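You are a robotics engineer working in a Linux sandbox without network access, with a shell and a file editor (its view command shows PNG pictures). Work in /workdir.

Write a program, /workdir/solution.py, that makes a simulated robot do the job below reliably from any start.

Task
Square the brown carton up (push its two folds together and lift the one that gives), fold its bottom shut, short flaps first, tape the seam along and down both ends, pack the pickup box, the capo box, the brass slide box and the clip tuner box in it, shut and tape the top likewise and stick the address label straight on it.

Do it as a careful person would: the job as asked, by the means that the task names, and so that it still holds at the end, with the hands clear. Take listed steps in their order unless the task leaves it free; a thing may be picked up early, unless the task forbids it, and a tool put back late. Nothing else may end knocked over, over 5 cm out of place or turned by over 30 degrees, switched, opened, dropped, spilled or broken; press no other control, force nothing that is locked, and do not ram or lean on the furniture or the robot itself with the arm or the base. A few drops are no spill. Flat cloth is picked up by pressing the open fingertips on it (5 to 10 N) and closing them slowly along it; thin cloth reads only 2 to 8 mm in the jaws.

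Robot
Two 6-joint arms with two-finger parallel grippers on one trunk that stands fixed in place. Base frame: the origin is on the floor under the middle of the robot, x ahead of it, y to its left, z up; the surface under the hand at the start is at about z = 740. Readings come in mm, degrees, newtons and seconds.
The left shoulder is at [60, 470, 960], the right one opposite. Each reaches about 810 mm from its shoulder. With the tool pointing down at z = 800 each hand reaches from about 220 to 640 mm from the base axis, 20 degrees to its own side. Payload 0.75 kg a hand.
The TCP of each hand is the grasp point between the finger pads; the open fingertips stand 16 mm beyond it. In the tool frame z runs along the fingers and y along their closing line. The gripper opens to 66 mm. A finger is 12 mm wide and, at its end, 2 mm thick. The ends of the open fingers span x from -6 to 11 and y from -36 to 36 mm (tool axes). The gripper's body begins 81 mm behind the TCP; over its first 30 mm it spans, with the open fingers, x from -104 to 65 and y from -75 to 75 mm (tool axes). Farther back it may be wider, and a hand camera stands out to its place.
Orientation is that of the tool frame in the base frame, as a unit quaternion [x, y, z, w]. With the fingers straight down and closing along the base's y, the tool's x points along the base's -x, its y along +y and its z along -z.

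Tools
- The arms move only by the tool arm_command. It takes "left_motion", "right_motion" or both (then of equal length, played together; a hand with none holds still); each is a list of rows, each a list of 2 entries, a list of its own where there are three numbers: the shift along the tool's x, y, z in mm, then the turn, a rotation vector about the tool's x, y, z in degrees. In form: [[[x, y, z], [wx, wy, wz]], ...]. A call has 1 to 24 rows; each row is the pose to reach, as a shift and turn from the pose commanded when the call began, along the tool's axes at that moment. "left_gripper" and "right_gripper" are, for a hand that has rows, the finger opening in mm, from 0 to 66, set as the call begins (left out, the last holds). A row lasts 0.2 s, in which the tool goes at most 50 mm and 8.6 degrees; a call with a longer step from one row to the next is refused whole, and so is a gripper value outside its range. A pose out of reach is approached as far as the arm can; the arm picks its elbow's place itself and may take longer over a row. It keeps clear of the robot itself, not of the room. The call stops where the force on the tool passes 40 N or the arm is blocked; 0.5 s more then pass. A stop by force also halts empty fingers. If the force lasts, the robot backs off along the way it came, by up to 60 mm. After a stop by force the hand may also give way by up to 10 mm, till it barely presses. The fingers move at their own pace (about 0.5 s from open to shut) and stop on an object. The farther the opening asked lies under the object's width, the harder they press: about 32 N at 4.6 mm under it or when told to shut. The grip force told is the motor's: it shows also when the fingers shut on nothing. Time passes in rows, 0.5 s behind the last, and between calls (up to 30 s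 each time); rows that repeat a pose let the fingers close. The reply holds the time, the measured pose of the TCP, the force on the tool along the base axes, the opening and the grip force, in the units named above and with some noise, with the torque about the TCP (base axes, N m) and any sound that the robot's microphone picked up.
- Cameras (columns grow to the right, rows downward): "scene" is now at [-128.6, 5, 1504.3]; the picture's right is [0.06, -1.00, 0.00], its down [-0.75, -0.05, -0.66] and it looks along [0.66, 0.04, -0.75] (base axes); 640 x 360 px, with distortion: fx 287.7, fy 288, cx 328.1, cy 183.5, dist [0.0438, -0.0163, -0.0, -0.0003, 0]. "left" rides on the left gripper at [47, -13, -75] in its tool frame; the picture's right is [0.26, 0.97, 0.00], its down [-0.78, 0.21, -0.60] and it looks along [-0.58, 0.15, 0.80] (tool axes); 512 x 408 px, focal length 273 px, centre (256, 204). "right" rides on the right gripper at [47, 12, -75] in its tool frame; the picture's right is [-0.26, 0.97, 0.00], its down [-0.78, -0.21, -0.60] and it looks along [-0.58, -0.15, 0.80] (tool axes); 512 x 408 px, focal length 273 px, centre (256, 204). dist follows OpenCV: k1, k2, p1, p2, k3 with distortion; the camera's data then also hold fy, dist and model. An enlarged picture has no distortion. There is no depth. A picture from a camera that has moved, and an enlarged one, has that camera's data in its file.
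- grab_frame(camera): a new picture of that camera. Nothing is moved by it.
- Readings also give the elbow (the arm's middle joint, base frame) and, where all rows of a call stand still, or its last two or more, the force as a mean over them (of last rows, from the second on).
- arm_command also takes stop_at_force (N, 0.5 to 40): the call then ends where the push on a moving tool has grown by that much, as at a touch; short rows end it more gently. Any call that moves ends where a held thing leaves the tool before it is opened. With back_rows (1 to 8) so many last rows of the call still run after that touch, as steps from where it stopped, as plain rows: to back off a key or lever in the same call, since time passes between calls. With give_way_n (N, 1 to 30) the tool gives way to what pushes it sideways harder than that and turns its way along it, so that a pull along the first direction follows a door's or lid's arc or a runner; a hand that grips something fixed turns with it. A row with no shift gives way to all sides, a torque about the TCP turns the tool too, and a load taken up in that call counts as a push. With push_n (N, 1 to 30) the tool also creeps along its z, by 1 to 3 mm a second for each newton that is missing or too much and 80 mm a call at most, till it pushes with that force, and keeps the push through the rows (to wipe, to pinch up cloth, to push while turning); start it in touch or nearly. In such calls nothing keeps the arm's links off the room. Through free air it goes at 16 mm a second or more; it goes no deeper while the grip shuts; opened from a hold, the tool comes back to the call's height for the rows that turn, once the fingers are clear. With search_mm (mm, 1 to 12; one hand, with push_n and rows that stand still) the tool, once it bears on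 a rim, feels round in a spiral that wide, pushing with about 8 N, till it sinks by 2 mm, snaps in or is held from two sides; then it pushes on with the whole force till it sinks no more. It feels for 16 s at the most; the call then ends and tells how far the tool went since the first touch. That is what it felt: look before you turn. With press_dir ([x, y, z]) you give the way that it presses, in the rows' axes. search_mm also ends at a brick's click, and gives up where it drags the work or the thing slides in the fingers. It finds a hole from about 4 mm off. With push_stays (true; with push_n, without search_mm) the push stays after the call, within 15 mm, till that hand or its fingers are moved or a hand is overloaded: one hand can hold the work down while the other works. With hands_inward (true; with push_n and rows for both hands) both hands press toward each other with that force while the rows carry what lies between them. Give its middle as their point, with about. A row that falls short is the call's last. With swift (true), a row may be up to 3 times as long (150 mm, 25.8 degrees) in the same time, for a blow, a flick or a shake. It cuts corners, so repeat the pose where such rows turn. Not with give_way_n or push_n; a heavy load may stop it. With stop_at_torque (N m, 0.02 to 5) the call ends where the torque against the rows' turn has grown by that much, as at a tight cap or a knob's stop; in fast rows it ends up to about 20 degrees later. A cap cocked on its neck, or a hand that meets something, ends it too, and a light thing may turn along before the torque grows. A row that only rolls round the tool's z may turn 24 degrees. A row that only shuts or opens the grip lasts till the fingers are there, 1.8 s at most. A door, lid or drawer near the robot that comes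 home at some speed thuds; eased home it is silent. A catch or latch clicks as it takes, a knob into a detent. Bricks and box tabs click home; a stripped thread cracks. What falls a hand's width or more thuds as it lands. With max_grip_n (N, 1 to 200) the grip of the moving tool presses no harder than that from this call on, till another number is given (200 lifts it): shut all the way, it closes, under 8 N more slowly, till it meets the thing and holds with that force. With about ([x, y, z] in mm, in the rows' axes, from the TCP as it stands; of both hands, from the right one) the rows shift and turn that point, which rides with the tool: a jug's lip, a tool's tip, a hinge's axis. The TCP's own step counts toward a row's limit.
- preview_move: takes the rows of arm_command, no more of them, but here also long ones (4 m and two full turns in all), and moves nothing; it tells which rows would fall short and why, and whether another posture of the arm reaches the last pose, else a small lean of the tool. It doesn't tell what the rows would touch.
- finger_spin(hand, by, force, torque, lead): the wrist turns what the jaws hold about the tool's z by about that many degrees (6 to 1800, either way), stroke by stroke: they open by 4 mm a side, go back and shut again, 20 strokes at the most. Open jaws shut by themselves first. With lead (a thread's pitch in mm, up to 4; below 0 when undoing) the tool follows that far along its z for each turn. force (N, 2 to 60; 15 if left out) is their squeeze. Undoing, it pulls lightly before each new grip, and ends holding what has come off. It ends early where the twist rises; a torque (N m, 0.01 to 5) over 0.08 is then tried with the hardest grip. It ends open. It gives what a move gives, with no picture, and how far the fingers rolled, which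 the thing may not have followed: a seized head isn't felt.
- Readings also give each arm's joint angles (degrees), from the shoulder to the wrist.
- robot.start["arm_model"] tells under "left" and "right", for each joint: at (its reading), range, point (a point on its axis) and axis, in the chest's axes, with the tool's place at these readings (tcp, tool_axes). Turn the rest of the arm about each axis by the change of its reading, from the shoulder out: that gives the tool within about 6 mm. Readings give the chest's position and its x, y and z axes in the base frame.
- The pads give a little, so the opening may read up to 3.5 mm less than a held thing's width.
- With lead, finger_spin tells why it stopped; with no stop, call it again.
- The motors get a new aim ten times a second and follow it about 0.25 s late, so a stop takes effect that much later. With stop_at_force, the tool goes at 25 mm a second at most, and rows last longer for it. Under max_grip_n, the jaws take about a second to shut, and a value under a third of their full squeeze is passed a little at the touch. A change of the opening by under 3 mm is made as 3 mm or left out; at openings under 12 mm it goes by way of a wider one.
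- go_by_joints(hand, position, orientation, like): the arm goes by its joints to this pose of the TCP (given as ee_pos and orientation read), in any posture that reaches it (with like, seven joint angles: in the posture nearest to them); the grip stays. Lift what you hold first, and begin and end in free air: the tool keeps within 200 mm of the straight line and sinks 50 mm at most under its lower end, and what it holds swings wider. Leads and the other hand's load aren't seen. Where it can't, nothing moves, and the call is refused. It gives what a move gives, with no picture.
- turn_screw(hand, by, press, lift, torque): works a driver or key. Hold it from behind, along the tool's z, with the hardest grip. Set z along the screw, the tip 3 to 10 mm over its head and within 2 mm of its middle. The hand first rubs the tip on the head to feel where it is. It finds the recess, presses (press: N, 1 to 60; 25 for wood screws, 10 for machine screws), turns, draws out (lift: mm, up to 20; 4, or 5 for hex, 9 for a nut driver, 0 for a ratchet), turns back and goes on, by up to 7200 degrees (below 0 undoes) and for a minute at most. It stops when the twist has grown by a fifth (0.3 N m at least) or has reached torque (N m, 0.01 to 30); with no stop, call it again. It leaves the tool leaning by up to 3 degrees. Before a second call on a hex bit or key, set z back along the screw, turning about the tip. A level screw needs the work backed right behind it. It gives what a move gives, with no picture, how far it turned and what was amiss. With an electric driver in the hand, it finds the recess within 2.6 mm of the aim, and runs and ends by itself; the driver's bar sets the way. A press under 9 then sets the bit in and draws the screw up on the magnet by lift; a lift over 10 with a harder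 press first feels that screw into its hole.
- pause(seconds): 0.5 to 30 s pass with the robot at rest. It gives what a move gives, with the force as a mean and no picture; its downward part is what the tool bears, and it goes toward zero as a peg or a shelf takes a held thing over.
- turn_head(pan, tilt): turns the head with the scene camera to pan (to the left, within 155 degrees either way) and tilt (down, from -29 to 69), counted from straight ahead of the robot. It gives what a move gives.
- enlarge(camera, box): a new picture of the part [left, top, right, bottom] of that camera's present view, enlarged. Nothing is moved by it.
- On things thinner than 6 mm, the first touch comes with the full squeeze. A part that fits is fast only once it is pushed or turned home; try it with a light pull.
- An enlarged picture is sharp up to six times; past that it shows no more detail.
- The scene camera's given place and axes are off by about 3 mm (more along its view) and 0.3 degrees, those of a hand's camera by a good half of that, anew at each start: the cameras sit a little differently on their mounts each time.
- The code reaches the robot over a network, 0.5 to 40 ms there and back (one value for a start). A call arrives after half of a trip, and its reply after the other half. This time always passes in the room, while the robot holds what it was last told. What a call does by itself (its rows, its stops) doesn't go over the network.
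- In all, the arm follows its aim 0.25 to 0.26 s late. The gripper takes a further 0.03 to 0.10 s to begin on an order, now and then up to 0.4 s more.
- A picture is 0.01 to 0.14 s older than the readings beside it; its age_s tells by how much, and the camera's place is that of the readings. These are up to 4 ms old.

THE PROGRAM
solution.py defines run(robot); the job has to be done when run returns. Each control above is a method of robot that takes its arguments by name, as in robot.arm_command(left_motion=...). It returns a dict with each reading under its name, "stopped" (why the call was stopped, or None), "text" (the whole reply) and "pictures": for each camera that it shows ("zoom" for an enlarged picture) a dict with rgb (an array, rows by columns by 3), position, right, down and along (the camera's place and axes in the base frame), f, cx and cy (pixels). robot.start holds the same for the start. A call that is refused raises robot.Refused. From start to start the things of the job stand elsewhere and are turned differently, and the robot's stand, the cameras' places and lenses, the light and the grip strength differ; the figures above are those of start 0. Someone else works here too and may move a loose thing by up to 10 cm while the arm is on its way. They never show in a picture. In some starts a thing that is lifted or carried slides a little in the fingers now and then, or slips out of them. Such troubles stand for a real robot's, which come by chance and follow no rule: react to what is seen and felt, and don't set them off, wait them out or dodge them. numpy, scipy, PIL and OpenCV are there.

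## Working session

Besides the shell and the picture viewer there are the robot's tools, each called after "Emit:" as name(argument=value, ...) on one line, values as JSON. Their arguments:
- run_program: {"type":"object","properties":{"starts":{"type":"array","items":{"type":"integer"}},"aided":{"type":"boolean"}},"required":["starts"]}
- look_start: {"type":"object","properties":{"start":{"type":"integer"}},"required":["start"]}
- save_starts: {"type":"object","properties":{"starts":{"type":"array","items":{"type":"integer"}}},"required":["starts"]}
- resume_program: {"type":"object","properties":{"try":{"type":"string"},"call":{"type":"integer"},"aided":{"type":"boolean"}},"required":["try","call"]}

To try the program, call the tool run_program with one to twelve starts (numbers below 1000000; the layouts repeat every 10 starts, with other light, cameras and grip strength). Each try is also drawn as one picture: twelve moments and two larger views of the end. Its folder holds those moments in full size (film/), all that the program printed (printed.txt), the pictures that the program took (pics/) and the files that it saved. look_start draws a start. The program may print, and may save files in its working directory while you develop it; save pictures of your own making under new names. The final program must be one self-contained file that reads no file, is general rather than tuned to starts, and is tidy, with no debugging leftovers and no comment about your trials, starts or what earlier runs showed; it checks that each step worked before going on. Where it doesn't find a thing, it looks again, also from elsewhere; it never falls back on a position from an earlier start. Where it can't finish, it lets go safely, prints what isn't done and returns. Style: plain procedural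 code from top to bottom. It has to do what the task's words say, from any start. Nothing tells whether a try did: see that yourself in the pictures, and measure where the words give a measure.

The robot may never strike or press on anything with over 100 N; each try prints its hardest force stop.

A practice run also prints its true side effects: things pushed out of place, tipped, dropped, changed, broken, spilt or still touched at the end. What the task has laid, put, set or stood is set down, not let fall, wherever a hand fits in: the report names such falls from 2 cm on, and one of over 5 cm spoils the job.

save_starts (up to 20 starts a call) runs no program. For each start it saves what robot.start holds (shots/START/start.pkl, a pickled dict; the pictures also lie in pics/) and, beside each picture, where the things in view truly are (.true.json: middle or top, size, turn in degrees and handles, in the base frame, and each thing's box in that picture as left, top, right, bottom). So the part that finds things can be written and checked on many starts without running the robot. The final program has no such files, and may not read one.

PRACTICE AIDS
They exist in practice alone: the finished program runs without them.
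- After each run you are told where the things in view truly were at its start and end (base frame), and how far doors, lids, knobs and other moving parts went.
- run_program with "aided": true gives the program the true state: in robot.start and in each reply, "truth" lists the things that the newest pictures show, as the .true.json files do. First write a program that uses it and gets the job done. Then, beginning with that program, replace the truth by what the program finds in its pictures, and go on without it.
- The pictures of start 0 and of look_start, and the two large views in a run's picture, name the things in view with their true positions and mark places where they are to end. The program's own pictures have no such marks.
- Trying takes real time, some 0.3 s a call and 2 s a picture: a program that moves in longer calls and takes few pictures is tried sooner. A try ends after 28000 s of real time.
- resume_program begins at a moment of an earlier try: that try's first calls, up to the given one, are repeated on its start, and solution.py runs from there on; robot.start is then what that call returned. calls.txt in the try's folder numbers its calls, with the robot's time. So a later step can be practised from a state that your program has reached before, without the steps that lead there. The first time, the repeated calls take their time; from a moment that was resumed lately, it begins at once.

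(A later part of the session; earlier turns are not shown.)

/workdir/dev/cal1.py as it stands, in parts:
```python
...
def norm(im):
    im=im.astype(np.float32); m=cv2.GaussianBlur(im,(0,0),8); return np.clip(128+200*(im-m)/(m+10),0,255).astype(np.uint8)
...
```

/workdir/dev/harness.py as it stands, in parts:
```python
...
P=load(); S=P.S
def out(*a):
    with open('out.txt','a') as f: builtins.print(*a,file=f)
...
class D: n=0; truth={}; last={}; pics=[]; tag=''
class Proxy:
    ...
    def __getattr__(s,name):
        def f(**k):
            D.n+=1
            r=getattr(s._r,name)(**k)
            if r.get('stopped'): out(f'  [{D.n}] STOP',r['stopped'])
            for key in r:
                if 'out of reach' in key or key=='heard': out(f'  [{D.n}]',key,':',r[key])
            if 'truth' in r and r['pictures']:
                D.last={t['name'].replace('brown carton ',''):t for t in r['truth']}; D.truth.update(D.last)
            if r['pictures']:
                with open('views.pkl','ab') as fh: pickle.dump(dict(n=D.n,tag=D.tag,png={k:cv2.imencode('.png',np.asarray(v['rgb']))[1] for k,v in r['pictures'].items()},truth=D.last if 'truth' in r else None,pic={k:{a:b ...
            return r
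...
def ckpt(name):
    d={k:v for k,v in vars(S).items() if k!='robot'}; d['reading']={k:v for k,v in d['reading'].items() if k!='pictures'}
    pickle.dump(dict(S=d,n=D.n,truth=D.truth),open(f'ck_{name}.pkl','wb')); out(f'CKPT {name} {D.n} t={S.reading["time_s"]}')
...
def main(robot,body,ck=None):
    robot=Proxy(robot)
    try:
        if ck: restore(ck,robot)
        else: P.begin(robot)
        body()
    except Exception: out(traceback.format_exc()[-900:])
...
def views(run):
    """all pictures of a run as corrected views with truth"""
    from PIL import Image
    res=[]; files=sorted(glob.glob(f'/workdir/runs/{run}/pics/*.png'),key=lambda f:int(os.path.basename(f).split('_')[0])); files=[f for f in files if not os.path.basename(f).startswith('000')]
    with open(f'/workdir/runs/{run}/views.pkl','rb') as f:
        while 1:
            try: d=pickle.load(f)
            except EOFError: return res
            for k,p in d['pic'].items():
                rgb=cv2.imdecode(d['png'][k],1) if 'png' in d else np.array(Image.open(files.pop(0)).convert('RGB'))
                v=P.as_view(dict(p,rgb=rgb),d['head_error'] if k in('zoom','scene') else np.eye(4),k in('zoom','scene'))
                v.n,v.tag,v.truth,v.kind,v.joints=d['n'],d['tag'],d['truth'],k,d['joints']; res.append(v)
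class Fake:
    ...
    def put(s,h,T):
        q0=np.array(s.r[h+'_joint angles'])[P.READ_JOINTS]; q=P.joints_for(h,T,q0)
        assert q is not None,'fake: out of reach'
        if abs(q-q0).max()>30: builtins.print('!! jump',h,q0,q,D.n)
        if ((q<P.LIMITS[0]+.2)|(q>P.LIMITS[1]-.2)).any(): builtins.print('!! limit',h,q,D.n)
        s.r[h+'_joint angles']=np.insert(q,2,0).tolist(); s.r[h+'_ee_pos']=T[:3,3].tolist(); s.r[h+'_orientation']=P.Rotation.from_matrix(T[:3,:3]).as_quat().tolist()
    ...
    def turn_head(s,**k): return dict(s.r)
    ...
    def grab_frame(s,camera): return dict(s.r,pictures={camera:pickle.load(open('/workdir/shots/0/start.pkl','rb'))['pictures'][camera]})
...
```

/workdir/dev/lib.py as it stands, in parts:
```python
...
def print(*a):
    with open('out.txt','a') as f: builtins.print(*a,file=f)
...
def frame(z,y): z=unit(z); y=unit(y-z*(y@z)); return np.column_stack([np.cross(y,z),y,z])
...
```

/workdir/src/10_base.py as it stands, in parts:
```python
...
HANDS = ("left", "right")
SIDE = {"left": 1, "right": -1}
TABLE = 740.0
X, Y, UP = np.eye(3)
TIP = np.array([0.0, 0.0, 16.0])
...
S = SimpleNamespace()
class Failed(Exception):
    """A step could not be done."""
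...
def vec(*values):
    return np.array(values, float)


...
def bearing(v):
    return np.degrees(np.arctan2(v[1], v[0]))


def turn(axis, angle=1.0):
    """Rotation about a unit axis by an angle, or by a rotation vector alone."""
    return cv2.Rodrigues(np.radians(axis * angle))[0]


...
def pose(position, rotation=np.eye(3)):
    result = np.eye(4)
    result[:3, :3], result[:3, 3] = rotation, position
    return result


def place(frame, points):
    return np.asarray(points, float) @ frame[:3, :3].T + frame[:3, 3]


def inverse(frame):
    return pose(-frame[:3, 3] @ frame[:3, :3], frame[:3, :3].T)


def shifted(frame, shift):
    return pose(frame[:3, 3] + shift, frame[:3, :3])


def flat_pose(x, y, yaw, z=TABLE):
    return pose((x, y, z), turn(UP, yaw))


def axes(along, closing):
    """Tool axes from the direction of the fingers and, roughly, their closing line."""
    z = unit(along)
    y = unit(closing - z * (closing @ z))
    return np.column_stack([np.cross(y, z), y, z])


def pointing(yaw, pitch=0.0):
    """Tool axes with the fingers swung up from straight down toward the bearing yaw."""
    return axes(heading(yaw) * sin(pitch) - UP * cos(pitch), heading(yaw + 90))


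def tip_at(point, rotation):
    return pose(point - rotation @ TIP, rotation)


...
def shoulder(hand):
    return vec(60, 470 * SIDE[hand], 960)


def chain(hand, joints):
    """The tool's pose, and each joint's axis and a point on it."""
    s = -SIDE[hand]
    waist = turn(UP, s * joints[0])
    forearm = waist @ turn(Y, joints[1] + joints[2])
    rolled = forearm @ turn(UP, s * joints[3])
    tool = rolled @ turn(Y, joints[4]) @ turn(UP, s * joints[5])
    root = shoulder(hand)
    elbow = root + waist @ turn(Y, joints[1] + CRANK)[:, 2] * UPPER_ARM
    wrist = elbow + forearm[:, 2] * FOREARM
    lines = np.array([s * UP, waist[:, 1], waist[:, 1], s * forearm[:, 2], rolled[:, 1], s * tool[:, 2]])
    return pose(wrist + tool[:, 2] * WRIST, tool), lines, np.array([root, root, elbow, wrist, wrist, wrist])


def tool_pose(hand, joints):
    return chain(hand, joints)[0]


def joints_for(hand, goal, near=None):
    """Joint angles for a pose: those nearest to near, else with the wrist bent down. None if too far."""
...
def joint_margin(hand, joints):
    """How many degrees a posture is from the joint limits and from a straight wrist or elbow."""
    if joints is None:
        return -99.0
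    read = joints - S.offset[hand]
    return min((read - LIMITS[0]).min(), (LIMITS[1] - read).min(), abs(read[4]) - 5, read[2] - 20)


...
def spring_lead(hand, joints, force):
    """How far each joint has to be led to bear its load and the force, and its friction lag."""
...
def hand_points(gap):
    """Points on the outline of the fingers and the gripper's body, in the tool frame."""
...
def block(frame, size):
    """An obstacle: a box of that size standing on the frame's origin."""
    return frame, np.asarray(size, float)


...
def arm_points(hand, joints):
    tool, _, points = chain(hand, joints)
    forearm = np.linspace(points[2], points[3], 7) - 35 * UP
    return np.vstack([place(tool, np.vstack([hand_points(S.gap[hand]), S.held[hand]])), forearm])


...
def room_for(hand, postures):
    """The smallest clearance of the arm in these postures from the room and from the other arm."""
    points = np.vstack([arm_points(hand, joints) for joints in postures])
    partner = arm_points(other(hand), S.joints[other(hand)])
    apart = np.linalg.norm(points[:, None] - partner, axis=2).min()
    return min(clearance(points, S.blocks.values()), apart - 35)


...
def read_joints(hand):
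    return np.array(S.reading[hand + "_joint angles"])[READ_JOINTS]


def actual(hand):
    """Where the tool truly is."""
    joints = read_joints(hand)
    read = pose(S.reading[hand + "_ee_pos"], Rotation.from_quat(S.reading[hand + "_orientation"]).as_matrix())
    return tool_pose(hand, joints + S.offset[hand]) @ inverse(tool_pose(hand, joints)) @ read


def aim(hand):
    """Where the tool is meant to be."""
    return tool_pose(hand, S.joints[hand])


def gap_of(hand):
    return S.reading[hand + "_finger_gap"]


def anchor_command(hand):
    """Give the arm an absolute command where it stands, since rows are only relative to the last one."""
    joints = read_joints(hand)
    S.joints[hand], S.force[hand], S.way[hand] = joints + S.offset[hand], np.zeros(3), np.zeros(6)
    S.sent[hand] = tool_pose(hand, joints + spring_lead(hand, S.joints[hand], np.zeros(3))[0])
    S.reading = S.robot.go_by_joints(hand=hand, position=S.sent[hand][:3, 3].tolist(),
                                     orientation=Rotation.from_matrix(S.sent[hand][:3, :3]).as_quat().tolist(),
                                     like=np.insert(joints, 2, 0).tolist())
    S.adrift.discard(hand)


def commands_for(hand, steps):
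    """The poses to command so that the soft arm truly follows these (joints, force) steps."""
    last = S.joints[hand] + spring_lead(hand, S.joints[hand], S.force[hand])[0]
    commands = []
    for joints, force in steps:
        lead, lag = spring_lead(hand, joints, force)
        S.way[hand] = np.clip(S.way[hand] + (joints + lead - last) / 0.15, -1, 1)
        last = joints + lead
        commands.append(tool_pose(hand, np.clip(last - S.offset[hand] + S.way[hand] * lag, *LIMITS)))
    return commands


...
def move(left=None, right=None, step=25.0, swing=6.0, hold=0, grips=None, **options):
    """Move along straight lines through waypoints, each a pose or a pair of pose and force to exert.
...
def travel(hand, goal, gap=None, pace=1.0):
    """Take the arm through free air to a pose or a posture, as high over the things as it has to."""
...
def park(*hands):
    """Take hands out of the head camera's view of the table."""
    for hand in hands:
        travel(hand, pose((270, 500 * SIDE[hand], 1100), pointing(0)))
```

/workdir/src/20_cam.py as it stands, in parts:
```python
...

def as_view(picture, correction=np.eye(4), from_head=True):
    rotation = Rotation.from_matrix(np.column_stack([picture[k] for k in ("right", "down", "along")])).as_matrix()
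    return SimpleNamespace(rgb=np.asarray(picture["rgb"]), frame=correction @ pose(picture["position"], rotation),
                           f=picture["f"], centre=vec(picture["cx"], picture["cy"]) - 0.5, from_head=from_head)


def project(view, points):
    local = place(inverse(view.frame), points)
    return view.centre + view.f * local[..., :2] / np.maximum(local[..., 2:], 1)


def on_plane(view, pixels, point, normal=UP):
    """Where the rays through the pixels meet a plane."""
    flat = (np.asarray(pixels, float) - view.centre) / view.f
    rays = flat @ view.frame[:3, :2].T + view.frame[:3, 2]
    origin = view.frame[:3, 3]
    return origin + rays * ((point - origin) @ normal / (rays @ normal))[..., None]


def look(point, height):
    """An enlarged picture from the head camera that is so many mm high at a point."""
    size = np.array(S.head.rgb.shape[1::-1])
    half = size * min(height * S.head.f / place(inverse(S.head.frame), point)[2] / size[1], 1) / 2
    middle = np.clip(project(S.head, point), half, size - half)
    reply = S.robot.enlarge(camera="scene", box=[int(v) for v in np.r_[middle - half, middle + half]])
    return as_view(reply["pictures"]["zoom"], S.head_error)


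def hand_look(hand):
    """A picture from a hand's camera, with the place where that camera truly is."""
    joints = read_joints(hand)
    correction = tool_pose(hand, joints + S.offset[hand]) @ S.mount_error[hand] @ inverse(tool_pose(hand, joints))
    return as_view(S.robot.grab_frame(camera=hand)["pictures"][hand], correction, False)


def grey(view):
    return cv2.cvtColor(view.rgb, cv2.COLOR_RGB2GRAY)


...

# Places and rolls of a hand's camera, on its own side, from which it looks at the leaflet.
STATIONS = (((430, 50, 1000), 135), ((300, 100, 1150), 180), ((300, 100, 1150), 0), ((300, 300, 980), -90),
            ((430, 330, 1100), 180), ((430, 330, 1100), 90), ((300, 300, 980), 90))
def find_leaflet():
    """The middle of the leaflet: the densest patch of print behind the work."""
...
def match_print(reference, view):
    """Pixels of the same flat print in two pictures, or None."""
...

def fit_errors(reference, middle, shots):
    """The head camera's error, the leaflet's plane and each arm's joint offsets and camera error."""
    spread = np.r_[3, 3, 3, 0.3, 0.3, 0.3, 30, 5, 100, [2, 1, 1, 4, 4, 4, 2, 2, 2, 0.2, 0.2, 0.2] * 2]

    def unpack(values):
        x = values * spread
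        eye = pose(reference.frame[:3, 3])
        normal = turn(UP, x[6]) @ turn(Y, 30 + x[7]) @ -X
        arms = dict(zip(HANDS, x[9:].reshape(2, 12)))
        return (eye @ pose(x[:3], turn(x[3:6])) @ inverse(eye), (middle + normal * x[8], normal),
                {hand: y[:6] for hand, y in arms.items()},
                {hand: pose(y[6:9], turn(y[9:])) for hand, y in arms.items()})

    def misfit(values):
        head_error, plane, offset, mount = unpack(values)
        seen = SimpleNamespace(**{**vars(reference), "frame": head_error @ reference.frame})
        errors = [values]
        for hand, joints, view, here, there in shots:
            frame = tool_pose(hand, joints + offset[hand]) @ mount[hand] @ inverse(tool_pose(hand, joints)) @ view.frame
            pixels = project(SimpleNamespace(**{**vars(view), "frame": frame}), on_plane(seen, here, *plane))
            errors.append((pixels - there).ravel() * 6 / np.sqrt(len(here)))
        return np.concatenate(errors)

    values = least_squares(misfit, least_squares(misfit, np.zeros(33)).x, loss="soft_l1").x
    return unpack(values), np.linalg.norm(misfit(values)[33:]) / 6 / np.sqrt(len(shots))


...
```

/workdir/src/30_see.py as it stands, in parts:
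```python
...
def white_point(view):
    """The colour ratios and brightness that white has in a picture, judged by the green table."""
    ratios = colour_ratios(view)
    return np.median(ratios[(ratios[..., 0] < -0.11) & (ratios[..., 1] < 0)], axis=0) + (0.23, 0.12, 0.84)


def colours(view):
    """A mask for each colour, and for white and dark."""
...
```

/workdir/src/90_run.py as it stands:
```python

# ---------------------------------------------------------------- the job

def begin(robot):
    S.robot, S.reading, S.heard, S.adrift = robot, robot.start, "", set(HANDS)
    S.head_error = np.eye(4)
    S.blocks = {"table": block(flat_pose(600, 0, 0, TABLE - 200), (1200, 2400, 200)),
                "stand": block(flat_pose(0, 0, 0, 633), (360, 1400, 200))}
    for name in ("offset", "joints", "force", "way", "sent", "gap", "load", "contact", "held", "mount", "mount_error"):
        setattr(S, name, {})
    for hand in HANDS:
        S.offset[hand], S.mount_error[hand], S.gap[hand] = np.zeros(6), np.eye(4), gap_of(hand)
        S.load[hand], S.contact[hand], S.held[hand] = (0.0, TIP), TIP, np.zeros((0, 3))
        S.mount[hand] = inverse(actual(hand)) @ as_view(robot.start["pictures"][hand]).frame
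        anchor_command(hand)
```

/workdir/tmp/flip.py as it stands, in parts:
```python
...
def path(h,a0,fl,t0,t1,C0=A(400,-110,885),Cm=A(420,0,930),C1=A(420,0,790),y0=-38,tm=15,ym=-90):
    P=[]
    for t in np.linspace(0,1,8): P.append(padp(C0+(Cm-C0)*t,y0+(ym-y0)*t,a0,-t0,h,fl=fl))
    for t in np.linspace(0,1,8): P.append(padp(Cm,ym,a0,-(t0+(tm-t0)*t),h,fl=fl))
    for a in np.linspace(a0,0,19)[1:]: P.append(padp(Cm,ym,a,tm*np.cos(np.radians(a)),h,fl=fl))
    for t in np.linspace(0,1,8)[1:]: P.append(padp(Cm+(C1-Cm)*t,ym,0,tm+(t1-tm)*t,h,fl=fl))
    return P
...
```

```bash
cd /workdir && python3 - <<'E'
s=open('src/10_base.py').read()
s=s.replace('''def tool_pose(hand, joints):
    return chain(hand, joints)[0]
''','''def read_pose(hand, joints):
    """The tool's pose as the robot reckons it."""
    return chain(hand, joints)[0]


def tool_pose(hand, joints):
    """The tool's true pose at these true joint angles."""
    return S.base[hand] @ read_pose(hand, joints)
''')
s=s.replace('''    s = -SIDE[hand]
    wrist = place(goal''','''    s, goal = -SIDE[hand], inverse(S.base[hand]) @ goal
    wrist = place(goal''')
s=s.replace("    return np.vstack([place(tool, np.vstack([hand_points(S.gap[hand]), S.held[hand]])), forearm])",
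"    return place(S.base[hand], np.vstack([place(tool, hand_points(S.gap[hand])), place(tool, S.held[hand]), forearm]))")
s=s.replace("@ inverse(tool_pose(hand, joints)) @ read","@ inverse(read_pose(hand, joints)) @ read")
s=s.replace("S.sent[hand] = tool_pose(","S.sent[hand] = read_pose(").replace("commands.append(tool_pose(","commands.append(read_pose(")
open('src/10_base.py','w').write(s)

s=open('src/20_cam.py').read()
s=s.replace("@ S.mount_error[hand] @ inverse(tool_pose(hand, joints))","@ S.mount_error[hand] @ inverse(read_pose(hand, joints))")
i=s.index("def fit_errors")
s=s[:i]+'''def fit_errors(reference, middle, shots, touches):
    """Find the errors of the head camera and of each arm's mount, joints and camera. Returns the misfit in pixels."""
    spread = np.r_[3, 3, 3, 0.3, 0.3, 0.3, 30, 0.1, 100,
                   [2, 1, 1, 4, 4, 4, 2, 2, 2, 0.2, 0.2, 0.2, 4, 4, 4, 0.5, 0.5, 0.5] * 2]

    def adopt(values):
        x = values * spread
        S.head_error = pose(reference.frame[:3, 3] + x[:3], turn(x[3:6])) @ pose(-reference.frame[:3, 3])
        for hand, y in zip(HANDS, x[9:].reshape(2, 18)):
            S.joints[hand], S.offset[hand] = S.joints[hand] + y[:6] - S.offset[hand], y[:6]
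            S.mount_error[hand] = pose(y[6:9], turn(y[9:12]))
            S.base[hand] = pose(shoulder(hand) + y[12:15], turn(y[15:])) @ pose(-shoulder(hand))
        leaning = turn(UP, x[6]) @ turn(Y, LEAFLET_LEAN + x[7])
        return middle + leaning[:, 0] * x[8], leaning

    def printed(pixels, point, leaning):
        return on_plane(corrected(reference, S.head_error), pixels, point, leaning[:, 0])

    def misfit(values):
        plane = adopt(values)
        errors = [(project(corrected(view, camera_error(hand, joints)), printed(here, *plane)) - there).ravel()
                  * 6 / np.sqrt(len(here)) for hand, joints, view, here, there in shots]
        heights = [place(tool_pose(hand, joints + S.offset[hand]), TIP)[2] - TABLE for hand, joints in touches]
        return np.r_[values, heights, np.concatenate(errors)]

    values = least_squares(misfit, least_squares(misfit, np.zeros(len(spread))).x, loss="soft_l1").x
    point, leaning = adopt(values)
    centre = printed(np.vstack([shot[3] for shot in shots]), point, leaning).mean(0)
    S.leaflet = flat_pose(*(centre - leaning[:, 2] * (centre[2] - TABLE) / leaning[2, 2])[:2], bearing(leaning[:, 0]))
    return np.linalg.norm(misfit(values)[len(values) + len(touches):]) / 6 / np.sqrt(len(shots))


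def shoot_leaflet(hand, reference, middle):
    """Pictures of the leaflet from a hand in several postures, matched with the head camera's."""
    shots = []
    for (x, y, z), roll in STATIONS:
        eye = vec(min(x, middle[0] - 290), y * SIDE[hand] + middle[1] / 2, z)
        camera = pose(eye, axes(middle - eye, -UP) @ turn(UP, roll * SIDE[hand]))
        joints = joints_for(hand, camera @ inverse(S.mount[hand]))
        if joint_margin(hand, joints) > 3 and room_for(hand, [joints]) > 20:
            travel(hand, joints, gap=66)
            view = as_view(S.robot.grab_frame(camera=hand)["pictures"][hand], False)
            matched = match_print(reference, view)
            if matched:
                shots.append((hand, read_joints(hand), view, *matched))
    park(hand)
    return shots


def feel_table(hand):
    """Joint readings at which the fingertips rest on bare spots of the table."""
    touches = []
    for wish in ((300, 250), (560, 250)):
        view = look(vec(440, 330 * SIDE[hand], TABLE), 520)
        bare = cv2.distanceTransform(colours(view)["table"].astype(np.uint8), cv2.DIST_L2, 3)
        spots = on_plane(view, np.argwhere(bare > 26)[::5, ::-1], UP * TABLE)
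        for spot in sorted(spots, key=lambda spot: np.linalg.norm(spot[:2] - vec(1, SIDE[hand]) * wish))[:300]:
            above = tip_at(spot + UP * 110, pointing(0))
            if joint_margin(hand, joints_for(hand, above)) > 3 and room_for(hand, [joints_for(hand, above)]) > 15:
                travel(hand, above, gap=0)
                if not move(**{hand: [shifted(above, -UP * 96)]}, step=12) and lag(hand)[2] < 6:
                    move(**{hand: (shifted(above, -UP * 116), -UP * 2)}, step=4, hold=2)
                    touches += [(hand, read_joints(hand))] * bool(lag(hand)[2] > 1)
                move(**{hand: above})
                break
        park(hand)
    return touches


def calibrate():
    """Find how far the arms truly are from their readings, by the leaflet's print and the table's top."""
    S.blocks["things"] = block(flat_pose(600, 0, 0), (900, 1400, 90))
    park(*HANDS)
    S.robot.turn_head(pan=0, tilt=45)
    S.head = as_view(S.robot.grab_frame(camera="scene")["pictures"]["scene"])
    S.white = white_point(look(vec(480, 0, TABLE), 900))
    for _ in range(3):
        S.head_error, middle = np.eye(4), find_leaflet()
        S.blocks["leaflet"] = block(flat_pose(middle[0] + 20, middle[1], 0), (260, 480, 270))
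        reference = look(middle, 420)
        shots = [shoot_leaflet(hand, reference, middle) for hand in HANDS]
        if min(map(len, shots)) >= 4 and fit_errors(reference, middle, sum(shots, []), []) < 1.5:
            break
    else:
        raise Failed("the arms could not be calibrated on the leaflet")
    S.blocks["leaflet"] = block(S.leaflet @ pose((160, 0, 0), turn(Y, LEAFLET_LEAN)) @ pose((-60, 0, -80)),
                                (160, 440, 400))
    fit_errors(reference, middle, sum(shots, []), feel_table("left") + feel_table("right"))
    del S.blocks["things"]
'''
s=s.replace('''def as_view(picture, correction=np.eye(4), from_head=True):''','''def as_view(picture, from_head=True):''').replace("frame=correction @ pose(","frame=pose(")
s=s.replace('''def project(view, points):''','''def corrected(view, error):
    return SimpleNamespace(**{**vars(view), "frame": error @ view.frame})


def project(view, points):''')
s=s.replace('''return as_view(reply["pictures"]["zoom"], S.head_error)''','''return corrected(as_view(reply["pictures"]["zoom"]), S.head_error)''')
a=s.index("def hand_look"); b=s.index("def grey")
s=s[:a]+'''def camera_error(hand, joints):
    return tool_pose(hand, joints + S.offset[hand]) @ S.mount_error[hand] @ inverse(read_pose(hand, joints))


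def hand_look(hand):
    """A picture from a hand's camera, with the place where that camera truly is."""
    view = as_view(S.robot.grab_frame(camera=hand)["pictures"][hand], False)
    return corrected(view, camera_error(hand, read_joints(hand)))


'''+s[b:]
s=s.replace("# Places and rolls","LEAFLET_LEAN = 30\n# Places and rolls")
s=s.replace("        S.head_error, middle = np.eye(4), find_leaflet()\n","        S.head_error = np.eye(4)\n        middle = find_leaflet()\n")
open('src/20_cam.py','w').write(s)

s=open('src/10_base.py').read()
s=s.replace('''def gap_of(hand):''','''def lag(hand):
    """How far the tool is from where it is meant to be."""
    return actual(hand)[:3, 3] - aim(hand)[:3, 3]


def gap_of(hand):''')
s=s.replace('''        lead, lag = spring_lead(hand, joints, force)''','''        lead, friction = spring_lead(hand, joints, force)''').replace("S.way[hand] * lag,","S.way[hand] * friction,")
open('src/10_base.py','w').write(s)
s=open('src/90_run.py').read()
s=s.replace('"held", "mount", "mount_error"):','"held", "base", "mount",\n                 "mount_error"):').replace("S.offset[hand], S.mount_error[hand], S.gap[hand] = np.zeros(6), np.eye(4), gap_of(hand)","S.offset[hand], S.base[hand], S.gap[hand] = np.zeros(6), np.eye(4), gap_of(hand)")
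open('src/90_run.py','w').write(s)
s=open('dev/harness.py').read()
s=s.replace("v=P.as_view(dict(p,rgb=rgb),d['head_error'] if k in('zoom','scene') else np.eye(4),k in('zoom','scene'))","v=P.corrected(P.as_view(dict(p,rgb=rgb),k in('zoom','scene')),d['head_error'] if k in('zoom','scene') else d.get('cam_error',np.eye(4)))")
s=s.replace("joints=dict(getattr(S,'joints',{}))),fh)","joints=dict(getattr(S,'joints',{})),cam_error=P.camera_error(k['camera'],P.read_joints(k['camera'])) if k.get('camera') in getattr(S,'mount_error',{}) else np.eye(4)),fh)")
s=s.replace("q=P.joints_for(h,T,q0)","q=P.joints_for(h,S.base[h]@T,q0)")
open('dev/harness.py','w').write(s)
E
python3 - <<'E'
import sys; sys.path.insert(0,'/workdir/dev')
from harness import *
from prog import *
from builtins import print
F=pose((160, 0, 0), turn(Y, 30)) @ pose((-60, 0, -80))
print(place(F,[[-80,0,0],[-80,0,400],[80,0,400],[80,0,0]]))
E
```

```text
[[ -1.2   0.    0.7]
 [198.8   0.  347.1]
 [337.3   0.  267.1]
 [137.3   0.  -79.3]]
```

```bash
cd /workdir && python3 - <<'E'
s=open('src/20_cam.py').read()
a=s.index('    S.blocks["leaflet"] = block(S.leaflet @'); b=s.index('    fit_errors(reference, middle, sum(shots, []), feel')
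s=s[:a]+'''    S.blocks["leaflet"] = block(S.leaflet @ pose(0, turn(Y, LEAFLET_LEAN)) @ pose(X * 80), (160, 480, 315))
'''+s[b:]
open('src/20_cam.py','w').write(s)
E
cat > solution.py <<'E'
import sys; sys.path.insert(0,'/workdir/dev')
from harness import *
from prog import *
def body():
    fe=P.fit_errors
    def spy(*a):
        r=fe(*a); out(len(a[2]),'err',round(r,2),'touch',vec(*[place(tool_pose(h,q+S.offset[h]),TIP) for h,q in a[3]]).ravel(),'head',place(S.head_error,vec(450,0,740))-vec(450,0,740)); return r
    P.fit_errors=spy
    calibrate(); ckpt('cal')
    D.tag='survey'; look(vec(480,0,750),900)
    for y in (360,0,-360): look(vec(440,y,750),520)
def run(robot): main(robot,body)
E
```

```text
(no output)
```

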